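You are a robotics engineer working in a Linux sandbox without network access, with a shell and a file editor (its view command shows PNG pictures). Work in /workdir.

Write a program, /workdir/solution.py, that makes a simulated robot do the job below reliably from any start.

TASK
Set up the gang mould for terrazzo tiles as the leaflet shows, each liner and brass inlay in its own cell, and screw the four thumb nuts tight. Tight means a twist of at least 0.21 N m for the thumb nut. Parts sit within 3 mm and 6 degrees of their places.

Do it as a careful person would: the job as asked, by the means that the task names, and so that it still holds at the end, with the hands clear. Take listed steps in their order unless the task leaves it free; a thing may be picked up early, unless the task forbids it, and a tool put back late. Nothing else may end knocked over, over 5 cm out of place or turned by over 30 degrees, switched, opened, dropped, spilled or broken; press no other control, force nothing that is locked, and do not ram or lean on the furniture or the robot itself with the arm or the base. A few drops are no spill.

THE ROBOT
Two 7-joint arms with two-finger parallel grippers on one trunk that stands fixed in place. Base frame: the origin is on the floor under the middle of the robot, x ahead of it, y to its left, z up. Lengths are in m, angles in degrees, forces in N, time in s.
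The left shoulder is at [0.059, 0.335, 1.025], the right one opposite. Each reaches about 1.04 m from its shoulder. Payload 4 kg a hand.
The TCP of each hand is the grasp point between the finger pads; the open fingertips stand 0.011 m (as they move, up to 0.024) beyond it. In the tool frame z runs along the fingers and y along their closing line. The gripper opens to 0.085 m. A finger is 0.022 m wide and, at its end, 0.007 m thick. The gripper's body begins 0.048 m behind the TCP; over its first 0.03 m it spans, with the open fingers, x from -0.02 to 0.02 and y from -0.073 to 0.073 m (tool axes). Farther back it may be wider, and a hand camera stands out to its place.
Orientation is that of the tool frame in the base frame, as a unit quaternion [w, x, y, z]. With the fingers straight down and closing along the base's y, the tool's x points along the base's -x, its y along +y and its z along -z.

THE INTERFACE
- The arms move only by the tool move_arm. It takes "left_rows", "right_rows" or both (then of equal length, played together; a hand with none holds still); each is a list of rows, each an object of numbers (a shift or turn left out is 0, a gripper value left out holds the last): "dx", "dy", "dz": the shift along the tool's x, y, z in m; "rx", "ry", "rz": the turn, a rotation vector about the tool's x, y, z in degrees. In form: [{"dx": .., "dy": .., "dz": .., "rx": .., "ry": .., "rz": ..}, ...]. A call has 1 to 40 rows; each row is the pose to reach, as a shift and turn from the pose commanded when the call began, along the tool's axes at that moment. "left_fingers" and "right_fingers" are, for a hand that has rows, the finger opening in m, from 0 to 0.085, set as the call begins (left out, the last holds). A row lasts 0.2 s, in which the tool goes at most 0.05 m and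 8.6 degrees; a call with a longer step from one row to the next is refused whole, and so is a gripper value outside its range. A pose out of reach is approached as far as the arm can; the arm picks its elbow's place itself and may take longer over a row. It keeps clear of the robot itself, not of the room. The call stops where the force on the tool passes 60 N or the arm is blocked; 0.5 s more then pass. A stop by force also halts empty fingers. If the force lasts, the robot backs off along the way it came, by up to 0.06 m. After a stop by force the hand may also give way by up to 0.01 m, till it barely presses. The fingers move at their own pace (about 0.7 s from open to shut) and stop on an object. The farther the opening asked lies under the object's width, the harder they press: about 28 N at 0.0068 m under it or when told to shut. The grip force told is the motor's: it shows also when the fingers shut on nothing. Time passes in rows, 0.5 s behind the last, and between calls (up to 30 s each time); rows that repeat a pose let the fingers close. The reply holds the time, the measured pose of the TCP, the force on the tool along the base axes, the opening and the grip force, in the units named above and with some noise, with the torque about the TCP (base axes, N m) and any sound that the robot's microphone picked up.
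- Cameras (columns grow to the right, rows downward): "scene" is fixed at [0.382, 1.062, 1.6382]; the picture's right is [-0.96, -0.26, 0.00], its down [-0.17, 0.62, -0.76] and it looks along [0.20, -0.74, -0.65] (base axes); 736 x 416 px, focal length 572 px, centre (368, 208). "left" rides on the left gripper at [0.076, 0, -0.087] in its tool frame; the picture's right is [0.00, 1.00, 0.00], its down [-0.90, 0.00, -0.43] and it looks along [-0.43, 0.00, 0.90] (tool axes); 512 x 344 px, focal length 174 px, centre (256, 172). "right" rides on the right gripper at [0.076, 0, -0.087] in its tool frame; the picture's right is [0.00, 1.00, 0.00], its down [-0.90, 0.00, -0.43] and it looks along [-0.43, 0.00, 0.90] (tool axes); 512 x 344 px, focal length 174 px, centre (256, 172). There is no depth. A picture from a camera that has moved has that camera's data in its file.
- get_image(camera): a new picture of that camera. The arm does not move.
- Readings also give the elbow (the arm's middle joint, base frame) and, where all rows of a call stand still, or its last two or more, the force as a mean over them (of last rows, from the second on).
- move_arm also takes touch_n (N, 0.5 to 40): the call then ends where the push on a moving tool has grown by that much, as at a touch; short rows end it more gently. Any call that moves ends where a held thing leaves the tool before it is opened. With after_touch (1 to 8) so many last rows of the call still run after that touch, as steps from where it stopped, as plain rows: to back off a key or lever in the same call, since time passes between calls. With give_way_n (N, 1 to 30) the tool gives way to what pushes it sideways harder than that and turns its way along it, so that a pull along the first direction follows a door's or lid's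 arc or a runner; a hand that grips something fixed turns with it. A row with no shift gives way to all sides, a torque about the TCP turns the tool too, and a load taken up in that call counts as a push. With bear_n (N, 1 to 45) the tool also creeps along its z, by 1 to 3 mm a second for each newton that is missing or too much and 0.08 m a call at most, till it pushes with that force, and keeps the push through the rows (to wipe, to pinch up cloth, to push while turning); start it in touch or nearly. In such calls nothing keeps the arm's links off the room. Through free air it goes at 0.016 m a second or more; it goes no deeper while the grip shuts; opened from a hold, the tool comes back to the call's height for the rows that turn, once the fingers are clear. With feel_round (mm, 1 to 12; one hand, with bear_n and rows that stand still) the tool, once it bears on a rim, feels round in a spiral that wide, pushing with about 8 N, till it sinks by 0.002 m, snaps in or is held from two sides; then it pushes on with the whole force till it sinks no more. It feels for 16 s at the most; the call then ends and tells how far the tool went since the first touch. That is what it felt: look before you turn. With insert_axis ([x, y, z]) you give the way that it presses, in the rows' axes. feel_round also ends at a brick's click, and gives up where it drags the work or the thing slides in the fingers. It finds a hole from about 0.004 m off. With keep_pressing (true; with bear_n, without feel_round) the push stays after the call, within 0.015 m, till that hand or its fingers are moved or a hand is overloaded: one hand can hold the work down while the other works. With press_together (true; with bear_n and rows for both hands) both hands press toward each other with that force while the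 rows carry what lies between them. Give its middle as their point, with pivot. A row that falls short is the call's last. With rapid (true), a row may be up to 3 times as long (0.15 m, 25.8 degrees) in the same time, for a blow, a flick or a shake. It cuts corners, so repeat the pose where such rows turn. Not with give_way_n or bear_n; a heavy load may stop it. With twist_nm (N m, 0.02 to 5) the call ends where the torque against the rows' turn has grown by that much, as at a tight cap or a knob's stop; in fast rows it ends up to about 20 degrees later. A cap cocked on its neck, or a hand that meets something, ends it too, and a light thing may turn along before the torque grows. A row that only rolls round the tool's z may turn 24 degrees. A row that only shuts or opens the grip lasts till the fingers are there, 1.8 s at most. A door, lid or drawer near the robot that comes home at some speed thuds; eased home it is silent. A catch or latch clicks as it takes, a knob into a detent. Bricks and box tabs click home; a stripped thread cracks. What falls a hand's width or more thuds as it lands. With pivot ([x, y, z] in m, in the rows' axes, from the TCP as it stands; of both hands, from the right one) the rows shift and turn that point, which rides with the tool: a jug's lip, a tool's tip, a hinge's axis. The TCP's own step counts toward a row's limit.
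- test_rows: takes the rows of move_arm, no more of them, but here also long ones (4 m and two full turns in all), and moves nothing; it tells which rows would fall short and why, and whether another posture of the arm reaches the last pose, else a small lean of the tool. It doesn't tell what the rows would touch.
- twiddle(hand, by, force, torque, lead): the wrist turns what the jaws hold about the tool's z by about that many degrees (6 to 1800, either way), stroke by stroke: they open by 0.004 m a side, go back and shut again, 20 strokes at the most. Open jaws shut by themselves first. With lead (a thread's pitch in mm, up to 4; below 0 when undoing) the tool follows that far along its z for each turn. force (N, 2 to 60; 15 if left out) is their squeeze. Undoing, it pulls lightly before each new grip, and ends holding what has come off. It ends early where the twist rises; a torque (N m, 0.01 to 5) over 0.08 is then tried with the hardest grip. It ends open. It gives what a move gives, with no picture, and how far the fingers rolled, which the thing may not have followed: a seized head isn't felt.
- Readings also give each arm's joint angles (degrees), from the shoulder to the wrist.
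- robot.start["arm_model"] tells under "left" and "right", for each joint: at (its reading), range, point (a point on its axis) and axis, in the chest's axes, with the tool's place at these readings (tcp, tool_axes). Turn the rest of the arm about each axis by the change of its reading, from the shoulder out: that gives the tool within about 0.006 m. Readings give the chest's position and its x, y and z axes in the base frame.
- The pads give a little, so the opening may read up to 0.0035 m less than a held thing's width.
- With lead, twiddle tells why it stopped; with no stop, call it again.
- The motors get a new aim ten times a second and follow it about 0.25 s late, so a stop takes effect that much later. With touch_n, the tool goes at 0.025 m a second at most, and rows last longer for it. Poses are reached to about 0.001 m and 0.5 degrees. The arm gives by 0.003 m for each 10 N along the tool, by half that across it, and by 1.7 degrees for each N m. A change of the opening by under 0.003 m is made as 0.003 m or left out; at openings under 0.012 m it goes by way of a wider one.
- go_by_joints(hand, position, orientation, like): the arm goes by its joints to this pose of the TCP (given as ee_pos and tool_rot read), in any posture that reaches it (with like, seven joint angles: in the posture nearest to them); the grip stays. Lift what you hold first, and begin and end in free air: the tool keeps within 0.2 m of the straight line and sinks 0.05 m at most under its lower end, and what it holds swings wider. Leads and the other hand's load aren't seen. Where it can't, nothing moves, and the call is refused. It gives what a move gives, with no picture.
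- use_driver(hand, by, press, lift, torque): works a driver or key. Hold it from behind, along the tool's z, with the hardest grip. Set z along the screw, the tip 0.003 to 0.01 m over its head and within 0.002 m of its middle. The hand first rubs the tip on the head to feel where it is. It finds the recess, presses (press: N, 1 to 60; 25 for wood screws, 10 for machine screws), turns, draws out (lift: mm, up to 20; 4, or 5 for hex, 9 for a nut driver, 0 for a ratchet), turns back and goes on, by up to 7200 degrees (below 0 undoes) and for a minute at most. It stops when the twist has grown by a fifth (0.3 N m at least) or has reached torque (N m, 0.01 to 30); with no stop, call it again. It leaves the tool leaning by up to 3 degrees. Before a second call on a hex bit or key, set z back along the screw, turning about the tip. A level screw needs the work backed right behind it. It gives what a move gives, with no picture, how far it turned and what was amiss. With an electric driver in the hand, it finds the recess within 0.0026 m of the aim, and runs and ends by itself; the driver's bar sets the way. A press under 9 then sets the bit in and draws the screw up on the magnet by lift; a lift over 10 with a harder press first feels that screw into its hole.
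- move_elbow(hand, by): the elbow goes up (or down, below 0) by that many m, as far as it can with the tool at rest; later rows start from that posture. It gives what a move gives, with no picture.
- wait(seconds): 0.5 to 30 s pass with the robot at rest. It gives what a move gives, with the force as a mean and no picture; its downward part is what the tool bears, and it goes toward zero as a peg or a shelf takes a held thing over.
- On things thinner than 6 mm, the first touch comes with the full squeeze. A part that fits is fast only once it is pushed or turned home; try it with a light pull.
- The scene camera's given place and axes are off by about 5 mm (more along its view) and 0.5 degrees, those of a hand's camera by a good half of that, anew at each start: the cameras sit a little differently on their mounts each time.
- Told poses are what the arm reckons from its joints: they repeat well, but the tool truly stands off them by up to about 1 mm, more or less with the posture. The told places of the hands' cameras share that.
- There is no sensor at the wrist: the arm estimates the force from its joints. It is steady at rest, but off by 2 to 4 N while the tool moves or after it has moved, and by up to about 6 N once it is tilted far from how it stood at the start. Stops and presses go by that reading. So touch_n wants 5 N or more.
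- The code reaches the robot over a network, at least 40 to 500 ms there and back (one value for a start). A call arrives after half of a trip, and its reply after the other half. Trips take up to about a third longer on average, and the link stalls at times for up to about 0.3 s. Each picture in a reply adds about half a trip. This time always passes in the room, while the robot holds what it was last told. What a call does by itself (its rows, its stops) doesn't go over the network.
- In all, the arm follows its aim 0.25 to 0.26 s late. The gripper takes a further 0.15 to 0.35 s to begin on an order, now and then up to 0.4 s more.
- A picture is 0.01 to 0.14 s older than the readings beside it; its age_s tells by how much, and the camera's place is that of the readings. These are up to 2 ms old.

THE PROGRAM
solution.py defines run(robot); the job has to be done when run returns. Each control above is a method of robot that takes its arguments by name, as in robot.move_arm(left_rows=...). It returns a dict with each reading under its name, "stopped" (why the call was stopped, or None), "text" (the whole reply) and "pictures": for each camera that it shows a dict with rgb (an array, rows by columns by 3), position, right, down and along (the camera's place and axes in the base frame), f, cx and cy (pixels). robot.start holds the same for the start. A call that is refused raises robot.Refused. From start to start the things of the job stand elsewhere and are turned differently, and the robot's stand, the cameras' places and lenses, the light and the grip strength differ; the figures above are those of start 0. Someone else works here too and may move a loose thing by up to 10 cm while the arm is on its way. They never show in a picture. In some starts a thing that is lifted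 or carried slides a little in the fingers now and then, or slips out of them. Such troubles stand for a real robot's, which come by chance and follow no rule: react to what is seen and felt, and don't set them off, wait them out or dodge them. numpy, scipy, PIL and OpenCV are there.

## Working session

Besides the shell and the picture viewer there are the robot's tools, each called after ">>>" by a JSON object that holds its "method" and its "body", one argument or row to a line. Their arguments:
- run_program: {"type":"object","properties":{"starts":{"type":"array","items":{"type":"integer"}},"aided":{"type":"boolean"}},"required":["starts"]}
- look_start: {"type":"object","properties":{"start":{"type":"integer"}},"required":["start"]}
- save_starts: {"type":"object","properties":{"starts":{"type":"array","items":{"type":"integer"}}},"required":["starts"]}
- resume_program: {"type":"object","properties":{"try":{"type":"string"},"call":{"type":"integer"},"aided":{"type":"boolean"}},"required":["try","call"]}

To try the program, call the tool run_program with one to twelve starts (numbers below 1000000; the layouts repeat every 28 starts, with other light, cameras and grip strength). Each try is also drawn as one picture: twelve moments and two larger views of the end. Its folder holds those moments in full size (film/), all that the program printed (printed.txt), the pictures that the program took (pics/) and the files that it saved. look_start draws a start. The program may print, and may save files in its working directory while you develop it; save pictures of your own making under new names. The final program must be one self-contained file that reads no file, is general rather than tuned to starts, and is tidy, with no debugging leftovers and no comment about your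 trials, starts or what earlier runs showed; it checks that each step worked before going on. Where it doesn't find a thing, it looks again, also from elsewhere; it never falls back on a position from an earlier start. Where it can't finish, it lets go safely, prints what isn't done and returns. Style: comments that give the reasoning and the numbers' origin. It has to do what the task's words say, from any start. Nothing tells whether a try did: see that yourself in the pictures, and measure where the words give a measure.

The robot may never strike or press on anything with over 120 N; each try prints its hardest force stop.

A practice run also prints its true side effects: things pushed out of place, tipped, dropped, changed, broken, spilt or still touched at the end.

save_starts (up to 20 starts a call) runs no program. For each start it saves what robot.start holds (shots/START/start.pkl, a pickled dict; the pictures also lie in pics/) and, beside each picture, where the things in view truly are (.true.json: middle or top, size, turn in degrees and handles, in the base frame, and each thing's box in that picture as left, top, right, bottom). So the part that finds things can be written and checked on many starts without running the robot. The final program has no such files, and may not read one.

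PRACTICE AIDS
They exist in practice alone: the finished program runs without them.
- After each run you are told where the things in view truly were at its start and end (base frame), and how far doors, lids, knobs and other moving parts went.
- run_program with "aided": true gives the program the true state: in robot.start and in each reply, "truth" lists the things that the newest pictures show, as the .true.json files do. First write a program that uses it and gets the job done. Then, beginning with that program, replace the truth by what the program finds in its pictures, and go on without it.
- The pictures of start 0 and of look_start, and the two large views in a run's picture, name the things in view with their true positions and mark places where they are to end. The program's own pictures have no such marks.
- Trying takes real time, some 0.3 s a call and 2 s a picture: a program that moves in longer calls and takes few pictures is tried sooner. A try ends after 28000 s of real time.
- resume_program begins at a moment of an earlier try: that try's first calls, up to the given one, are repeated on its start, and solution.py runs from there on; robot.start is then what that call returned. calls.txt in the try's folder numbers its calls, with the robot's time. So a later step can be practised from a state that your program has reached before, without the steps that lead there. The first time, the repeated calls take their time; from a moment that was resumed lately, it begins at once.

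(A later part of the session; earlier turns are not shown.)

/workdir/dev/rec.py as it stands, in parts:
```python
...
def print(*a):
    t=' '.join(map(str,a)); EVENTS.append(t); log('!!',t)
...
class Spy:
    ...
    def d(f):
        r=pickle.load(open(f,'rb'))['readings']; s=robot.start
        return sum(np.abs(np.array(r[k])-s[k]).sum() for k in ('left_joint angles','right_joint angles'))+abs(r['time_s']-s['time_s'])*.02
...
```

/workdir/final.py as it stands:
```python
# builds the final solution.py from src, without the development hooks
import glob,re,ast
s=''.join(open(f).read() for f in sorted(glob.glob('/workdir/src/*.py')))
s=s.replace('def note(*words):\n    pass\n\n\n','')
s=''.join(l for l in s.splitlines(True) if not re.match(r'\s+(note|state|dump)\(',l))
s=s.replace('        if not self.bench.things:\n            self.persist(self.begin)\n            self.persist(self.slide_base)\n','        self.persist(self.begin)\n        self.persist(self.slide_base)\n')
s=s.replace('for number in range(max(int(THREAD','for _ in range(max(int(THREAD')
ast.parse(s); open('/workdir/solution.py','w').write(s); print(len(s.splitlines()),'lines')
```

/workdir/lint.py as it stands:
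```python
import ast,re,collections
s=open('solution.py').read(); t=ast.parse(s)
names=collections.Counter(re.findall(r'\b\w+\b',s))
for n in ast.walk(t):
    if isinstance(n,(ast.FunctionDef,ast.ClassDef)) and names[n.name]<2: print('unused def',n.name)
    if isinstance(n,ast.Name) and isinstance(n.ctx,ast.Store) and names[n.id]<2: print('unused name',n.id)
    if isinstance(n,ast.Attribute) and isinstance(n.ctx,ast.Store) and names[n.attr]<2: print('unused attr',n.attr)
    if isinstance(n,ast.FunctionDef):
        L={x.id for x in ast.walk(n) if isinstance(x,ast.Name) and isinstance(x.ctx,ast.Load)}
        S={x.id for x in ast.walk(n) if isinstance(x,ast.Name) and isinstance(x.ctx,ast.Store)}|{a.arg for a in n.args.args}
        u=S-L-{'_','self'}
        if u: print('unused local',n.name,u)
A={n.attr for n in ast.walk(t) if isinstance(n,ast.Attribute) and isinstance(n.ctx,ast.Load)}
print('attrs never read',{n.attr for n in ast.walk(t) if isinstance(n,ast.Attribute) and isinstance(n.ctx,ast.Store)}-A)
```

```bash
cd /workdir && f(){ grep -v '\[look\|found\|^stroke' runs/$1/trace.txt | sed -E 's/ Tq \[[^]]*\]//; s/ e \[[^]]*\] \[[^]]*\]//; s/\((left|right) hand\): //' | cut -c1-125; }; f 044_start160 | awk '/checkpoint 6 /,/checkpoint 7 /' | head -50; echo; f 044_start158 | grep -B6 -A10 '^!! 315'; echo;  f 044_start157 | grep -B4 -A10 '^!! 401'
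```

```text
== checkpoint 6 call 184 t 398.4 cpu 83
  plan round inlay right True 1.59 25.0 34.29 6.0 0.0 0.0
  confirm round inlay 0.59 0.53 0.26 0.45 [ 1.1  -0.64  0.    0.    0.   -0.  ]
gripped 34.3 r [ 757.4 -292.7  778.6] F [-0.6 -0.4 -0. ] w 34.3 33.7 t 409.8  
  held 0.56 0.56 0.49 [ 0.34  0.09 -0.04 -0.01  0.    0.01]
  held 0.27 0.22 0.11 [-0.17 -0.17  0.09  0.   -0.46 -0.02]
  mould 0.56 0.56 3674 [-0.66  0.03 -0.31 -0.01  0.09 -0.07]
  seated red liner 0.44 0.58 224 [0.64 0.12 0.02 0.   0.   0.41]
down 9.2 r [719.5 152.6 798.2] F [-1.1 -0.4  1.6] w 34.0 33.6 t 422.9  8 the force on the tool changed by as muc 
felt 8.7 [-0.3  1.7] r [718.8 153.8 797.7] F [ 0.1 -1.1  7.5] w 33.1 34.0 t 440.2  
felt 8.7 [-2.1  1.9] r [717.  154.  797.7] F [ 0.7 -0.9  7.8] w 33.1 33.6 t 452.0  3 it sank and bears again, or is held fro 
felt 8.2 [-1.3 -0.6] r [717.8 151.5 797.2] F [ 1.  -0.4  7.3] w 33.1 34.0 t 469.2  
  held 0.28 0.16 0.17 0.11 [-0.17 -0.13  1.53 -0.   -0.37 -0.  ]
  mould 0.56 0.56 3670 [ 0.13 -0.05 -0.35 -0.02  0.1  -0.18]
  seated red liner 0.42 0.56 206 [ 0.09  0.2  -0.01 -0.    0.    0.06]
down 10.2 r [719.3 152.3 797.6] F [-0.5 -0.3  0.7] w 33.1 33.7 t 479.4  6 the force on the tool changed by as muc 
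felt 10.3 [-1.6  0.2] r [717.7 152.  797.7] F [-2.  -1.2  6.4] w 33.1 33.7 t 487.2  3 it sank and bears again, or is held fro
felt 9.8 [-1.8  0.7] r [717.5 152.5 797.2] F [0.8 1.  7.2] w 33.1 33.8 t 504.4  
felt 9.7 [0.2 0.8] r [719.5 152.6 797.1] F [-0.  -0.6  7.5] w 33.1 33.7 t 514.2  3 it sank and bears again, or is held fro 
!! 518 s: the round inlay does not go in
  held 0.36 0.19 0.36 0.12 [ 0.33  0.17  0.47  0.01 -4.17  0.01]
  held 0.4 0.4 0.1 [-0.01 -0.03  0.02 -0.01  0.13  0.  ]
  mould 0.59 0.59 0.59 0.59 0.59 4766 [ 0.51 -0.22  0.37  0.02  0.03  0.28]
  examined round inlay 0.48 0.48 [759.8 -299.4 749.0] yaw -96.0 tilt 0.0
  plan round inlay right True 1.58 25.0 34.29 6.0 0.0 0.0
  confirm round inlay 0.53 0.47 0.22 0.38 [-0.57  0.51  0.    0.    0.    0.  ]
gripped 34.3 r [ 756.1 -302.7  779.7] F [-0.2 -0.4  0.4] w 34.0 33.9 t 629.9  
  held 0.52 0.52 0.46 [ 0.68 -0.01  0.02  0.05  0.05  0.  ]
  held 0.39 0.39 0.14 [-0.08 -0.01 -0.05 -0.    0.49 -0.01]
  mould 0.55 0.55 3639 [-0.76  0.41 -0.19 -0.02  0.07 -0.16]
  seated red liner 0.42 0.56 214 [-0.65  0.09  0.   -0.    0.    0.18]
down 0.1 r [720.6 153.4 790.6] F [-1.2 -0.9  2.7] w 34.0 34.1 t 645.0  
  mould 0.53 0.53 3428 [ 0.    0.13 -0.06  0.01  0.05  0.1 ]
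  seated round inlay 0.47 0.63 204 [ 0.04 -0.08 -1.67  0.25 -0.02 -0.04]
== checkpoint 7 call 281 t 648.7 cpu 107

  seated red liner 0.48 0.64 279 [ 0.26  0.57 -0.99 -0.21  0.48 -0.08]
== checkpoint 4 call 135 t 303.4 cpu 69
  plan blue liner left True 1.45 -0.0 24.6 6.0 0.0 0.0
  confirm blue liner 0.33 0.43 [ 2.63  1.96 -9.    0.    0.    0.14]
  plan blue liner left True 1.45 -0.0 24.6 6.0 0.0 0.0
  confirm blue liner 0.3 0.44 [-0.38 -0.04  0.    0.    0.   -0.24]
!! 315 s: stopped in row 15 the force on the tool changed by as much as was asked; the commanded pose now lies on the row's l
  mould 0.6 0.6 0.6 0.6 0.6 6034 [-1.49  1.46 -0.51 -0.06 -0.01  0.05]
  plan blue liner left True 1.61 -0.0 24.6 6.0 0.0 0.0
  confirm blue liner 0.36 0.43 [-2.54 -1.15  9.    0.    0.   -0.43]
  plan blue liner left True 1.59 -0.0 24.6 6.0 0.0 0.0
  confirm blue liner 0.48 0.44 [-0.04  0.38  0.    0.    0.   -0.09]
gripped 24.6 l [588.1 191.6 782.3] F [-0.3  0.9  1.9] w 24.9 33.9 t 381.1  
  held 0.65 0.65 0.55 [ 0.14 -0.03 -0.04  0.03 -0.07 -0.07]
  held 0.55 0.55 0.41 [ 0.39 -0.11  0.22 -0.02  0.71  0.05]
  mould 0.52 0.52 3040 [ 0.74  1.29 -0.54  0.05  0.05  0.02]
down 28.3 l [726.6 106.  812. ] F [1.6 0.1 1.6] w 24.9 34.3 t 396.5  6 the force on the tool changed by as much 

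  seated blue liner 0.43 0.58 272 [0.47 0.37 1.62 0.71 0.37 0.74]
== checkpoint 5 call 163 t 382.8 cpu 76
  plan yellow liner right True 1.56 10.0 26.7 6.0 0.0 0.0
  confirm yellow liner 0.59 0.52 [-0.61 -0.64  0.    0.    0.    0.17]
!! 401 s: the hand did not get to the yellow liner
  mould 0.56 0.56 0.56 0.56 0.56 5049 [-0.28  0.43  0.27  0.01  0.04  0.29]
  gone yellow liner 0.03
  mould 0.43 0.43 8231 [ 1.13 -0.9   0.11 -0.02  0.05 -0.06]
  examined yellow liner 0.38 0.36 [598.7 53.8 749.2] yaw -95.5 tilt 0.0
  plan yellow liner right True 1.56 10.0 26.7 6.0 0.0 0.0
  confirm yellow liner 0.58 0.51 [-1.42  0.07 -0.   -0.    0.    0.02]
gripped 26.7 r [589.   56.  784.3] F [-2.2  0.6 -1.3] w 26.8 37.5 t 499.8  
  held 0.53 0.53 0.35 [ 0.31 -0.   -0.06 -0.02  0.03  0.25]
  held 0.58 0.58 0.33 [-0.06 -0.03  0.   -0.03 -0.06  0.11]
  mould 0.53 0.53 3511 [-1.23  1.22  0.03 -0.03 -0.01 -0.01]
```

```bash
cd /workdir && cat > t99.py <<'E'
import glob,re,numpy as np
rows=[]
for f in sorted(glob.glob('runs/04[124]_*/trace.txt')+glob.glob('runs/03[67]_*/trace.txt')):
    L=open(f).read().splitlines(); name=None
    for i,l in enumerate(L):
        if l.startswith('  plan'): name=re.match(r'  plan (.*) (left|right)',l).group(1); 
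        if l.startswith('gripped'): H=[]; first=True
        m=re.match(r'  \[look . (\d+)',l)
        if m: n=int(m.group(1))
        if l.startswith('  held') and name:
            a,b=l[7:].split('['); H.append((n,[float(x) for x in a.split()],float(b.strip(' ]').split()[2])))
        m=re.match(r'(down|set down|nut) (-?[\d.]+)',l)
        if m and name and first:
            first=False; felt=[]
            for k in L[i+1:i+4]:
                if k.startswith('felt'): felt.append(float(k.split()[1]))
                else: break
            rows.append((f.split('/')[1],name,m.group(1),float(m.group(2)),felt,H[1:]))
print(len(rows))
for r in rows:
    z=sum(h[2] for h in r[5]); end=r[4][-1] if r[4] else r[3]
    if r[2]=='nut': end-=4.5
    if z<-1.5 or abs(end)>3: print(r[0][:3],r[0][9:],r[1],r[2],r[3],r[4],'z %.1f'%z,[(h[0],h[1]) for h in r[5]][:1])
E
python3 t99.py | cut -c1-150
```

```text
952
036 100 square inlay down -1.1 [] z -1.7 [(225, [0.36, 0.36, 0.1])]
036 100 divider 2 down 9.1 [8.6, 8.6, 8.4] z -0.0 [(276, [0.41, 0.41, 0.33])]
036 100 strap, pin side down 16.3 [4.8] z 0.1 [(373, [0.6, 0.6, 0.41])]
036 100 thumb nut 1 nut 9.8 [] z -0.1 [(411, [0.4, 0.4, 0.3, 0.39])]
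036 100 thumb nut 2 nut 7.7 [] z -0.0 [(514, [0.4, 0.4, 0.26, 0.37])]
036 107 round inlay down -3.8 [] z -6.4 [(183, [0.31, 0.21, 0.14])]
036 107 divider 3 down -0.7 [] z -1.7 [(286, [0.4, 0.4, 0.4])]
036 107 strap, plain side down 4.3 [] z -0.2 [(362, [0.59, 0.49, 0.33])]
036 107 thumb nut 1 nut 8.1 [] z -0.1 [(381, [0.59, 0.59, 0.34, 0.49])]
036 107 thumb nut 3 nut 6.8 [] z -1.5 [(609, [0.52, 0.52, 0.23, 0.45])]
036 107 thumb nut 4 nut 8.1 [] z -0.1 [(725, [0.39, 0.38, 0.33, 0.34])]
036 113 square inlay down 1.5 [] z -1.7 [(232, [0.32, 0.42, 0.18])]
036 113 divider 1 down -1.5 [] z -1.6 [(267, [0.43, 0.43, 0.35])]
036 113 divider 2 down 5.5 [5.1, 4.8, 4.2] z 0.0 [(285, [0.55, 0.44, 0.41])]
036 113 divider 5 down 3.3 [] z -2.4 [(339, [0.66, 0.66, 0.38])]
036 113 strap, pin side down 4.6 [] z -3.0 [(373, [0.6, 0.66, 0.51])]
036 113 strap, plain side down 2.7 [] z -2.6 [(395, [0.38, 0.39, 0.33])]
036 113 thumb nut 1 nut 7.9 [] z -0.0 [(413, [0.19, 0.33, 0.41, 0.36])]
036 113 thumb nut 2 nut 8.0 [] z -0.0 [(522, [0.51, 0.51, 0.29, 0.46])]
036 113 thumb nut 3 nut 7.8 [] z -0.0 [(629, [0.53, 0.53, 0.41, 0.43])]
036 114 thumb nut 1 nut 8.1 [] z 0.1 [(395, [0.58, 0.58, 0.33, 0.53])]
036 114 thumb nut 2 nut 8.2 [] z 0.1 [(532, [0.5, 0.5, 0.37, 0.44])]
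036 114 thumb nut 3 nut 8.1 [] z -0.0 [(635, [0.61, 0.61, 0.32, 0.53])]
036 114 thumb nut 4 nut 7.6 [] z 0.1 [(740, [0.53, 0.53, 0.32, 0.45])]
036 115 thumb nut 1 nut 7.7 [] z -0.0 [(392, [0.63, 0.63, 0.36, 0.54])]
036 115 thumb nut 3 nut 7.7 [] z 0.0 [(604, [0.15, 0.44, 0.34, 0.43])]
036 115 thumb nut 4 nut 7.9 [] z 0.0 [(749, [0.49, 0.49, 0.33, 0.4])]
036 48 slotted side, plain side down 0.5 [] z -2.3 [(96, [0.73, 0.74, 0.65])]
036 48 round inlay down -0.9 [] z -1.9 [(184, [0.37, 0.37, 0.16])]
036 48 divider 4 down -1.2 [] z -1.5 [(307, [0.46, 0.48, 0.39])]
036 48 strap, plain side down 8.5 [3.2] z -0.1 [(380, [0.66, 0.57, 0.28])]
036 48 thumb nut 1 nut 7.9 [] z -0.1 [(446, [0.48, 0.48, 0.3, 0.43])]
036 48 thumb nut 2 nut 7.6 [] z -0.1 [(551, [0.6, 0.6, 0.38, 0.56])]
036 48 thumb nut 3 nut 5.7 [] z -2.5 [(652, [0.5, 0.49, 0.34, 0.45])]
036 48 thumb nut 4 nut 8.9 [] z -0.0 [(755, [0.47, 0.49, 0.3, 0.4])]
036 99 divider 1 down -1.5 [] z -2.5 [(274, [0.47, 0.51, 0.37])]
036 99 strap, plain side down 5.2 [] z 0.0 [(403, [0.67, 0.68, 0.41])]
036 99 thumb nut 2 nut 7.8 [] z -0.0 [(532, [0.41, 0.41, 0.25, 0.39])]
036 99 thumb nut 3 nut 5.2 [] z -4.5 [(637, [0.38, 0.38, 0.28, 0.42])]
036 99 thumb nut 4 nut 7.8 [] z -0.0 [(756, [0.34, 0.34, 0.29, 0.3])]
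037 112 square inlay down 2.1 [] z -1.6 [(252, [0.28, 0.28, 0.12])]
037 112 thumb nut 1 nut 7.8 [] z 0.0 [(487, [0.49, 0.48, 0.27, 0.42])]
037 112 thumb nut 2 nut 8.0 [] z 0.1 [(590, [0.53, 0.53, 0.32, 0.44])]
037 112 thumb nut 4 nut 7.8 [] z 0.0 [(813, [0.52, 0.52, 0.31, 0.44])]
037 116 green liner down -1.7 [] z -1.7 [(112, [0.49, 0.51, 0.36])]
037 116 divider 1 down -1.3 [] z -4.9 [(386, [0.38, 0.38, 0.39])]
037 116 strap, plain side down -1.4 [] z -1.8 [(492, [0.57, 0.58, 0.31])]
037 116 thumb nut 1 nut 7.7 [] z 0.0 [(510, [0.5, 0.5, 0.29, 0.42])]
037 116 thumb nut 2 nut 7.7 [] z 0.1 [(617, [0.5, 0.5, 0.33, 0.43])]
037 116 thumb nut 3 nut 7.8 [] z -0.1 [(724, [0.62, 0.62, 0.34, 0.52])]
037 117 round inlay down -1.0 [] z -1.6 [(177, [0.42, 0.42, 0.19])]
037 117 thumb nut 1 nut 7.6 [] z -0.1 [(376, [0.51, 0.5, 0.32, 0.45])]
037 117 thumb nut 2 nut 8.0 [] z -0.1 [(479, [0.64, 0.64, 0.41, 0.61])]
037 117 thumb nut 3 nut 5.7 [] z -1.9 [(581, [0.48, 0.47, 0.31, 0.42])]
037 117 thumb nut 4 nut 7.6 [] z -0.0 [(701, [0.5, 0.49, 0.3, 0.44])]
037 118 green liner down 28.0 [-0.0] z -3.4 [(97, [0.46, 0.46, 0.52])]
037 118 divider 5 down 9.4 [8.6, 7.9, 8.1] z -0.1 [(314, [0.5, 0.5, 0.22])]
037 118 strap, plain side down 9.0 [4.3, 4.0, 3.6] z 0.1 [(364, [0.65, 0.66, 0.36])]
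037 118 thumb nut 1 nut 9.7 [] z -0.1 [(387, [0.47, 0.47, 0.26, 0.42])]
037 118 thumb nut 2 nut 9.5 [] z -0.1 [(489, [0.57, 0.57, 0.36, 0.5])]
037 118 thumb nut 3 nut 7.8 [] z -0.1 [(591, [0.48, 0.48, 0.32, 0.42])]
037 118 thumb nut 4 nut 7.7 [] z -0.0 [(697, [0.47, 0.47, 0.33, 0.4])]
037 119 square inlay down 2.6 [] z -1.7 [(560, [0.51, 0.51, 0.21])]
037 119 hexagon inlay down 0.3 [] z -8.4 [(578, [0.13, 0.19, 0.3])]
037 119 divider 3 down -1.3 [] z -1.9 [(634, [0.32, 0.38, 0.29])]
037 119 thumb nut 1 nut 7.6 [] z -0.1 [(731, [0.52, 0.51, 0.31, 0.45])]
037 119 thumb nut 2 nut 8.3 [] z -0.0 [(835, [0.58, 0.58, 0.34, 0.51])]
037 119 thumb nut 3 nut 4.8 [] z -5.3 [(981, [0.28, 0.27, 0.18, 0.16])]
037 119 thumb nut 3 nut 9.4 [] z 0.1 [(1520, [0.54, 0.54, 0.37, 0.46])]
037 121 divider 5 down 7.9 [7.1, -2.5] z -1.6 [(366, [0.46, 0.46, 0.23])]
037 121 thumb nut 1 nut 8.1 [] z 0.0 [(441, [0.52, 0.52, 0.32, 0.41])]
037 121 thumb nut 2 nut 8.4 [] z -0.0 [(576, [0.54, 0.54, 0.33, 0.47])]
037 121 thumb nut 3 nut 8.8 [] z 0.1 [(697, [0.45, 0.46, 0.29, 0.38])]
037 121 thumb nut 4 nut 8.3 [] z 0.0 [(822, [0.55, 0.54, 0.37, 0.43])]
037 122 round inlay down -0.9 [] z -1.6 [(179, [0.39, 0.4, 0.13])]
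037 122 divider 3 down -0.7 [] z -5.7 [(264, [0.47, 0.47, 0.44])]
037 122 thumb nut 1 nut 8.1 [] z -0.0 [(378, [0.63, 0.63, 0.42, 0.56])]
037 122 thumb nut 3 nut 6.6 [] z -2.0 [(587, [0.32, 0.35, 0.39, 0.37])]
037 122 thumb nut 4 nut 8.0 [] z 0.0 [(698, [0.58, 0.58, 0.32, 0.5])]
041 123 slotted side, pin side set down -0.1 [] z -3.6 [(56, [0.7, 0.7, 0.63])]
041 123 divider 5 down 7.8 [6.7, 6.2, 5.6] z -1.5 [(301, [0.53, 0.53, 0.34])]
041 123 strap, pin side down 8.1 [0.0] z -3.4 [(331, [0.56, 0.57, 0.48])]
041 123 thumb nut 1 nut 7.7 [] z -0.1 [(412, [0.18, 0.46, 0.36, 0.38])]
041 123 thumb nut 2 nut 8.6 [] z -0.1 [(521, [0.17, 0.49, 0.35, 0.43])]
041 123 thumb nut 3 nut 5.4 [] z -1.8 [(624, [0.19, 0.45, 0.44, 0.39])]
041 123 thumb nut 4 nut 7.6 [] z 0.0 [(729, [0.48, 0.48, 0.27, 0.4])]
041 125 green liner down 26.1 [0.5] z -1.8 [(119, [0.57, 0.56, 0.41])]
041 125 divider 1 down 7.9 [7.1, 5.5, 5.7] z -0.0 [(258, [0.45, 0.44, 0.31])]
041 125 divider 2 down 7.1 [5.6, 4.2, 4.0] z 0.0 [(290, [0.46, 0.36, 0.27])]
041 125 divider 4 down 3.1 [2.6] z -2.5 [(328, [0.31, 0.28, 0.24])]
041 125 thumb nut 2 nut 7.8 [] z -0.1 [(568, [0.47, 0.47, 0.32, 0.44])]
041 125 thumb nut 3 nut 7.7 [] z -0.1 [(669, [0.52, 0.51, 0.34, 0.44])]
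041 125 thumb nut 4 nut 8.5 [] z -0.0 [(870, [0.47, 0.47, 0.32, 0.4])]
041 126 thumb nut 1 nut 7.7 [] z 0.0 [(441, [0.52, 0.52, 0.32, 0.45])]
041 126 thumb nut 2 nut 7.6 [] z 0.1 [(554, [0.6, 0.6, 0.4, 0.52])]
041 126 thumb nut 4 nut 7.8 [] z 0.1 [(788, [0.59, 0.59, 0.32, 0.49])]
041 131 slotted side, pin side down 35.6 [-0.2] z -4.2 [(80, [0.21, 0.67, 0.6])]
041 131 strap, pin side down 14.0 [0.1] z -3.0 [(453, [0.59, 0.66, 0.42])]
041 131 thumb nut 1 nut 7.7 [] z -0.1 [(536, [0.63, 0.63, 0.38, 0.58])]
041 131 thumb nut 2 nut 7.9 [] z 0.0 [(639, [0.6, 0.6, 0.35, 0.54])]
041 131 thumb nut 3 nut 8.3 [] z -0.1 [(746, [0.54, 0.54, 0.31, 0.47])]
041 131 thumb nut 4 nut 8.0 [] z 0.1 [(894, [0.44, 0.44, 0.29, 0.35])]
041 134 thumb nut 1 nut 7.7 [] z -0.0 [(429, [0.5, 0.5, 0.23, 0.42])]
041 134 thumb nut 2 nut 8.1 [] z 0.0 [(532, [0.52, 0.52, 0.35, 0.45])]
041 134 thumb nut 3 nut 7.6 [] z -0.1 [(637, [0.54, 0.54, 0.38, 0.47])]
041 134 thumb nut 4 nut 7.7 [] z 0.0 [(740, [0.49, 0.49, 0.32, 0.41])]
041 137 slotted side, plain side down 43.4 [0.1] z -2.5 [(106, [0.76, 0.75, 0.62])]
041 137 divider 2 down 2.0 [] z -2.9 [(281, [0.52, 0.52, 0.47])]
041 137 thumb nut 2 nut 8.6 [] z -0.0 [(493, [0.64, 0.64, 0.37, 0.57])]
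041 137 thumb nut 3 nut 7.9 [] z -0.1 [(594, [0.18, 0.5, 0.33, 0.45])]
041 137 thumb nut 4 nut 8.5 [] z 0.0 [(832, [0.5, 0.5, 0.28, 0.45])]
042 124 divider 1 down 9.1 [9.2, 7.7, 7.1] z -0.1 [(283, [0.47, 0.47, 0.35])]
042 124 divider 1 down -1.9 [] z -2.3 [(351, [0.37, 0.38, 0.22])]
042 124 divider 5 down 0.6 [] z -3.9 [(422, [0.5, 0.5, 0.3])]
042 124 thumb nut 1 nut 7.6 [] z 0.0 [(549, [0.49, 0.48, 0.25, 0.41])]
042 124 thumb nut 2 nut 7.8 [] z 0.1 [(656, [0.28, 0.75, 0.47, 0.62])]
042 124 thumb nut 3 nut 7.9 [] z -0.1 [(759, [0.24, 0.55, 0.49, 0.48])]
042 124 thumb nut 4 nut 7.8 [] z 0.1 [(892, [0.54, 0.54, 0.34, 0.45])]
042 127 hexagon inlay down -1.6 [] z -1.6 [(257, [0.32, 0.32, 0.27])]
042 127 thumb nut 1 nut 6.1 [] z -1.6 [(417, [0.37, 0.36, 0.28, 0.37])]
042 127 thumb nut 3 nut 4.2 [] z -3.4 [(672, [0.45, 0.45, 0.27, 0.48])]
042 127 thumb nut 4 nut 8.0 [] z -0.0 [(779, [0.41, 0.43, 0.28, 0.39])]
042 128 strap, pin side down 7.1 [1.0] z -2.2 [(382, [0.66, 0.66, 0.45])]
042 128 thumb nut 2 nut 8.1 [] z 0.1 [(525, [0.66, 0.66, 0.4, 0.6])]
042 128 thumb nut 3 nut 7.9 [] z -0.0 [(626, [0.25, 0.42, 0.39, 0.38])]
042 128 thumb nut 4 nut 8.0 [] z 0.0 [(759, [0.41, 0.41, 0.28, 0.37])]
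042 129 divider 4 down -0.0 [] z -2.6 [(363, [0.59, 0.59, 0.4])]
042 129 strap, pin side set down -0.0 [] z -3.3 [(413, [0.54, 0.54, 0.32])]
042 129 thumb nut 1 nut 7.7 [] z -0.0 [(468, [0.54, 0.54, 0.34, 0.45])]
042 129 thumb nut 4 nut 7.9 [] z 0.0 [(803, [0.57, 0.57, 0.33, 0.46])]
042 132 thumb nut 4 nut 7.7 [] z 0.0 [(709, [0.46, 0.47, 0.27, 0.42])]
042 135 divider 5 down -1.7 [] z -2.0 [(324, [0.5, 0.5, 0.32])]
042 135 thumb nut 1 nut 6.5 [] z -1.6 [(378, [0.57, 0.56, 0.31, 0.53])]
042 135 thumb nut 3 nut 5.1 [] z -3.1 [(584, [0.52, 0.52, 0.32, 0.51])]
042 135 thumb nut 4 nut 6.1 [] z -2.1 [(690, [0.5, 0.49, 0.34, 0.49])]
042 138 square inlay down 0.6 [] z -1.7 [(319, [0.47, 0.46, 0.17])]
042 138 divider 2 down 4.8 [4.6, 3.5, 3.7] z -0.0 [(411, [0.43, 0.45, 0.38])]
042 138 thumb nut 1 nut 7.9 [] z -0.1 [(599, [0.52, 0.52, 0.32, 0.45])]
042 138 thumb nut 2 nut 8.1 [] z 0.1 [(706, [0.61, 0.61, 0.37, 0.54])]
042 138 thumb nut 3 nut 7.8 [] z -0.0 [(807, [0.55, 0.55, 0.34, 0.51])]
042 138 thumb nut 4 nut 8.9 [] z -0.0 [(914, [0.52, 0.52, 0.3, 0.45])]
042 139 round inlay down -2.6 [] z -2.5 [(167, [0.36, 0.15, 0.13])]
042 139 thumb nut 1 nut 6.4 [] z -1.7 [(426, [0.42, 0.42, 0.25, 0.42])]
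042 139 thumb nut 3 nut 8.1 [] z -0.1 [(638, [0.39, 0.4, 0.29, 0.35])]
044 141 slotted side, pin side down 17.7 [6.2, 4.9, 3.9] z -2.7 [(87, [0.35, 0.29, 0.08])]
044 141 divider 4 down 6.4 [5.1, 4.3, 3.5] z 0.0 [(392, [0.4, 0.27, 0.21])]
044 141 strap, plain side down 17.6 [1.3] z -3.2 [(470, [0.6, 0.55, 0.42])]
044 141 thumb nut 1 nut 7.6 [] z -0.1 [(533, [0.39, 0.39, 0.26, 0.32])]
044 141 thumb nut 3 nut 7.7 [] z -0.1 [(747, [0.53, 0.53, 0.38, 0.42])]
044 141 thumb nut 4 nut 7.8 [] z 0.1 [(947, [0.46, 0.46, 0.31, 0.37])]
044 152 divider 1 down -2.0 [] z -3.3 [(239, [0.53, 0.53, 0.46])]
044 152 thumb nut 1 nut 8.2 [] z -0.0 [(389, [0.39, 0.38, 0.27, 0.32])]
044 152 thumb nut 2 nut 8.6 [] z 0.1 [(492, [0.61, 0.61, 0.44, 0.54])]
044 152 thumb nut 3 nut 5.7 [] z -1.9 [(597, [0.54, 0.54, 0.3, 0.48])]
044 152 thumb nut 4 nut 7.6 [] z 0.0 [(724, [0.44, 0.44, 0.3, 0.37])]
044 153 square inlay down 1.5 [] z -1.7 [(247, [0.53, 0.53, 0.24])]
044 153 hexagon inlay set down -2.7 [] z -1.9 [(265, [0.42, 0.42, 0.29])]
044 153 strap, pin side set down -2.1 [] z -3.3 [(443, [0.43, 0.44, 0.34])]
044 153 thumb nut 2 nut 7.7 [] z 0.0 [(602, [0.16, 0.53, 0.48, 0.49])]
044 153 thumb nut 4 nut 8.8 [] z 0.1 [(834, [0.46, 0.46, 0.29, 0.38])]
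044 154 thumb nut 2 nut 7.6 [] z -0.1 [(542, [0.52, 0.52, 0.32, 0.45])]
044 154 thumb nut 3 nut 7.6 [] z -0.1 [(644, [0.53, 0.53, 0.32, 0.45])]
044 154 thumb nut 4 nut 6.6 [] z -1.7 [(776, [0.41, 0.41, 0.31, 0.38])]
044 155 thumb nut 3 nut 5.7 [] z -1.7 [(623, [0.62, 0.62, 0.36, 0.56])]
044 156 strap, pin side set down -2.6 [] z -3.6 [(306, [0.48, 0.52, 0.4])]
044 156 thumb nut 1 nut 7.6 [] z -0.1 [(364, [0.59, 0.59, 0.36, 0.58])]
044 156 thumb nut 2 nut 7.6 [] z 0.0 [(467, [0.65, 0.65, 0.46, 0.56])]
044 156 thumb nut 4 nut 7.8 [] z 0.0 [(699, [0.45, 0.45, 0.28, 0.4])]
044 157 divider 3 down 1.3 [] z -2.0 [(387, [0.47, 0.47, 0.27])]
044 157 thumb nut 1 nut 8.0 [] z -0.0 [(507, [0.5, 0.51, 0.3, 0.44])]
044 157 thumb nut 2 nut 8.3 [] z 0.0 [(610, [0.61, 0.62, 0.42, 0.54])]
044 157 thumb nut 3 nut 7.7 [] z -0.1 [(752, [0.59, 0.59, 0.38, 0.49])]
044 157 thumb nut 4 nut 7.6 [] z 0.0 [(885, [0.53, 0.53, 0.29, 0.45])]
044 158 thumb nut 2 nut 7.7 [] z 0.0 [(536, [0.66, 0.66, 0.38, 0.56])]
044 158 thumb nut 3 nut 5.7 [] z -1.8 [(639, [0.6, 0.6, 0.26, 0.49])]
044 158 thumb nut 4 nut 7.8 [] z 0.0 [(744, [0.49, 0.5, 0.26, 0.39])]
044 159 slotted side, pin side down 35.8 [0.0] z -3.5 [(80, [0.64, 0.7, 0.56])]
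044 159 divider 4 down -0.2 [] z -2.8 [(328, [0.6, 0.59, 0.51])]
044 159 strap, plain side down -0.0 [] z -2.6 [(399, [0.74, 0.69, 0.42])]
044 159 thumb nut 2 nut 7.7 [] z 0.1 [(563, [0.16, 0.57, 0.35, 0.47])]
044 159 thumb nut 4 nut 8.0 [] z 0.0 [(813, [0.46, 0.46, 0.31, 0.36])]
044 160 green liner down 25.9 [-0.7] z -2.1 [(122, [0.44, 0.46, 0.33])]
044 160 round inlay down 9.2 [8.7, 8.7, 8.2] z 0.1 [(195, [0.27, 0.22, 0.11])]
044 160 divider 2 down -0.7 [] z -3.9 [(361, [0.44, 0.43, 0.52])]
044 160 thumb nut 1 nut 7.8 [] z -0.0 [(564, [0.46, 0.46, 0.29, 0.37])]
044 160 thumb nut 3 nut 4.7 [] z -4.5 [(826, [0.4, 0.4, 0.26, 0.39])]
044 161 thumb nut 3 nut 5.9 [] z -1.6 [(606, [0.59, 0.6, 0.35, 0.52])]
044 161 thumb nut 4 nut 8.1 [] z -0.0 [(733, [0.45, 0.45, 0.28, 0.37])]
044 162 yellow liner down 25.2 [20.9] z -0.3 [(196, [0.65, 0.65, 0.44])]
044 162 divider 1 down -1.3 [] z -1.7 [(350, [0.52, 0.52, 0.51])]
044 162 thumb nut 1 nut 7.6 [] z 0.0 [(496, [0.55, 0.55, 0.29, 0.48])]
044 162 thumb nut 2 nut 8.1 [] z 0.0 [(603, [0.53, 0.53, 0.29, 0.47])]
044 162 thumb nut 4 nut 7.8 [] z 0.0 [(813, [0.56, 0.56, 0.33, 0.48])]
```

```bash
cd /workdir && python3 final.py && python3 lint.py; wc -l solution.py; diff solution.py final_a.py; cat m43.py; ls runs | tail -5
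```

```text
2582 lines
attrs never read set()
2582 solution.py
2126d2125
<         self.station = None   # where the base is slid to
2224,2225c2223
<         # A second attempt keeps the goal of the first, or the two slides would add up.
<         goal = working_place(base.pose, self.bench.room(base)) if self.station is None else self.station
---
>         goal = working_place(base.pose, self.bench.room(base))
2250c2248
<         step, self.station = to_step(inv(base.pose) @ goal), goal
---
>         step = to_step(inv(base.pose) @ goal)
2257c2255
<         self.bench.refit_mould([self.arms["left"].look()], widely=True)   # the soft arms let it lag behind
---
>         self.bench.refit_mould([self.arms["left"].look()])
import numpy as np
# true end states as told after the run: x y z(mm) turn; order: base, then (kind, x, y, z, turn)
D={
140:"B 741 64 767 -84;S 791 69 765 96;T 691 58 783 -84;S 691 58 765 -84;T 791 69 783 -84;D 729 180 772 -174;D 735 122 772 -174;D 747 6 772 6;D 741 64 772 -174;D 753 -52 772 6;o 724 150 769 -24;r 732 151 758 -85;q 730 93 769 6;b 738 94 758 -84;g 743 36 757 -84;h 742 -23 769 -84",
141:"B 736 -16 767 -93;S 686 -14 765 -93;T 786 -20 783 87;S 787 -19 765 87;T 686 -14 783 -93;D 731 -132 772 -3;D 737 -17 772 -3;D 741 42 772 -3;D 743 99 772 177;D 734 -74 772 -3;o 733 71 769 -106;r 741 71 758 -94;q 730 14 769 -2;b 738 13 758 -94;g 734 -45 757 -94;h 723 -103 769 -154",
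142:"B 713 14 767 -88;S 664 13 765 -88;T 664 13 783 -88;S 764 17 765 92;T 764 16 783 92;D 710 131 772 3;D 714 15 772 2;D 717 -43 772 2;D 712 73 772 -178;D 718 -101 772 2;o 702 102 769 145;r 710 102 758 -88;q 705 43 769 2;b 713 43 758 -87;g 715 -15 757 -88;h 710 -73 769 153",
143:"B 734 -79 767 -96;S 784 -83 765 84;T 784 -84 783 84;S 684 -74 765 -96;T 685 -74 783 -96;D 746 37 772 174;D 728 -136 772 -5;D 735 -79 772 -6;D 740 -21 772 -6;D 723 -194 772 -5;o 736 9 769 -116;r 744 8 758 -96;q 730 -49 769 174;b 738 -50 758 -96;g 731 -107 757 -96;h 717 -164 769 144",
144:"B 718 75 767 -89;S 668 73 765 -89;T 768 76 783 -89;S 768 76 765 91;T 668 74 783 -89;D 715 191 772 -179;D 716 133 772 -179;D 718 17 772 1;D 718 74 772 -179;D 720 -41 772 1;o 708 161 769 121;r 717 162 758 -89;q 709 105 769 -180;b 718 104 758 -90;g 719 46 757 -89;h 711 -12 769 -29",
145:"B 728 117 767 -84;S 778 121 765 95;T 778 121 783 -84;S 678 112 765 -84;T 678 112 783 -84;D 718 232 772 -174;D 723 174 772 -175;D 728 116 772 -174;D 734 58 772 -175;D 739 1 772 6;o 712 203 769 -101;r 720 203 758 -84;q 718 145 769 95;b 726 146 758 -85;g 731 87 757 -84;h 729 30 769 -24",
146:"B 723 156 767 -90;S 773 155 765 90;T 773 156 783 -90;S 672 155 765 -90;T 673 156 783 -90;D 723 271 772 -180;D 723 213 772 -180;D 724 155 772 -180;D 724 97 772 -180;D 723 39 772 0;o 715 242 769 -15;r 723 242 758 -89;q 716 184 769 0;b 723 185 758 -90;g 724 126 757 -90;h 716 68 769 -30",
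147:"B 726 155 767 -89;S 776 155 765 91;T 776 155 783 -89;S 676 154 765 -89;T 676 154 783 -89;D 724 271 772 -179;D 725 213 772 -179;D 726 155 772 -179;D 727 97 772 -179;D 728 39 772 1;o 717 241 769 61;r 725 242 758 -89;q 717 183 769 91;b 726 184 758 -89;g 727 126 757 -89;h 720 68 769 152",
148:"B 726 -84 767 89;S 677 -83 765 -91;T 776 -84 783 89;S 776 -84 765 89;T 676 -84 783 -91;D 725 -142 772 -1;D 728 -25 772 -1;D 727 -83 772 -1;D 725 -200 772 -1;D 728 33 772 -1;o 733 -171 769 -82;r 725 -171 758 89;q 733 -113 769 -180;b 726 -112 758 90;g 727 -55 757 89;h 736 4 769 -91",
149:"B 738 29 767 -83;S 689 23 765 -83;T 689 24 783 -83;S 788 35 765 97;T 788 36 783 -83;D 724 144 772 -173;D 730 87 772 -173;D 746 -28 772 7;D 739 29 772 -173;D 752 -86 772 -173;o 720 115 769 -5;r 728 116 758 -83;q 727 57 769 -83;b 735 58 758 -83;g 742 0 757 -83;h 741 -57 769 -143",
150:"B 738 103 767 -85;S 788 107 765 95;T 688 98 783 -85;S 688 99 765 -85;T 788 107 783 95;D 730 219 772 -176;D 735 161 772 -176;D 738 103 772 -176;D 748 -12 772 -176;D 744 45 772 -175;o 724 188 769 -82;r 731 189 758 -86;q 729 131 769 95;b 736 131 758 -85;g 741 74 757 -86;h 737 16 769 -28",
151:"B 708 51 767 -83;S 758 58 765 97;T 659 45 783 -83;S 659 45 765 -83;T 758 58 783 -83;D 694 166 772 -172;D 709 51 772 8;D 716 -6 772 7;D 702 109 772 -173;D 723 -63 772 8;o 690 137 769 53;r 697 138 758 -83;q 697 80 769 7;b 705 80 758 -83;g 712 23 757 -83;h 712 -35 769 -23",
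}
P={'S':([(0,50,180),(0,-50,0)],765,360),'T':([(0,50,0),(0,-50,0)],783,180),'D':([(58*i,0,90) for i in range(-2,3)],772,180),
'r':([(-87,0,0)],758,360),'b':([(-29,0,0)],758,360),'g':([(29,0,0)],757,360),'o':([(-87,-8,0)],769,0),'q':([(-29,-8,0)],769,90),'h':([(87,-8,0)],769,60)}
def check(D):
  for s,t in D.items():
    L=[(w.split()[0],*map(float,w.split()[1:])) for w in t.split(';')]; _,bx,by,_,a=L[0]; c,n=np.cos(np.radians(a)),np.sin(np.radians(a)); md=ma=0; used=set()
    for k,x,y,z,t in L[1:]:
        u,v=c*(x-bx)+n*(y-by),-n*(x-bx)+c*(y-by); pl,zz,per=P[k]
        d,p=min((np.linalg.norm([u-p[0],v-p[1],z-zz]),p) for p in pl); used.add((k,p))
        e=abs((t-a-p[2]+per/2)%per-per/2) if per else 0; md,ma=max(md,d),max(ma,e)
    print(s,'seats',len(used),'worst %.1f mm %.0f deg'%(md,ma))
if __name__=='__main__': check(D)
044_start158
044_start159
044_start160
044_start161
044_start162
```

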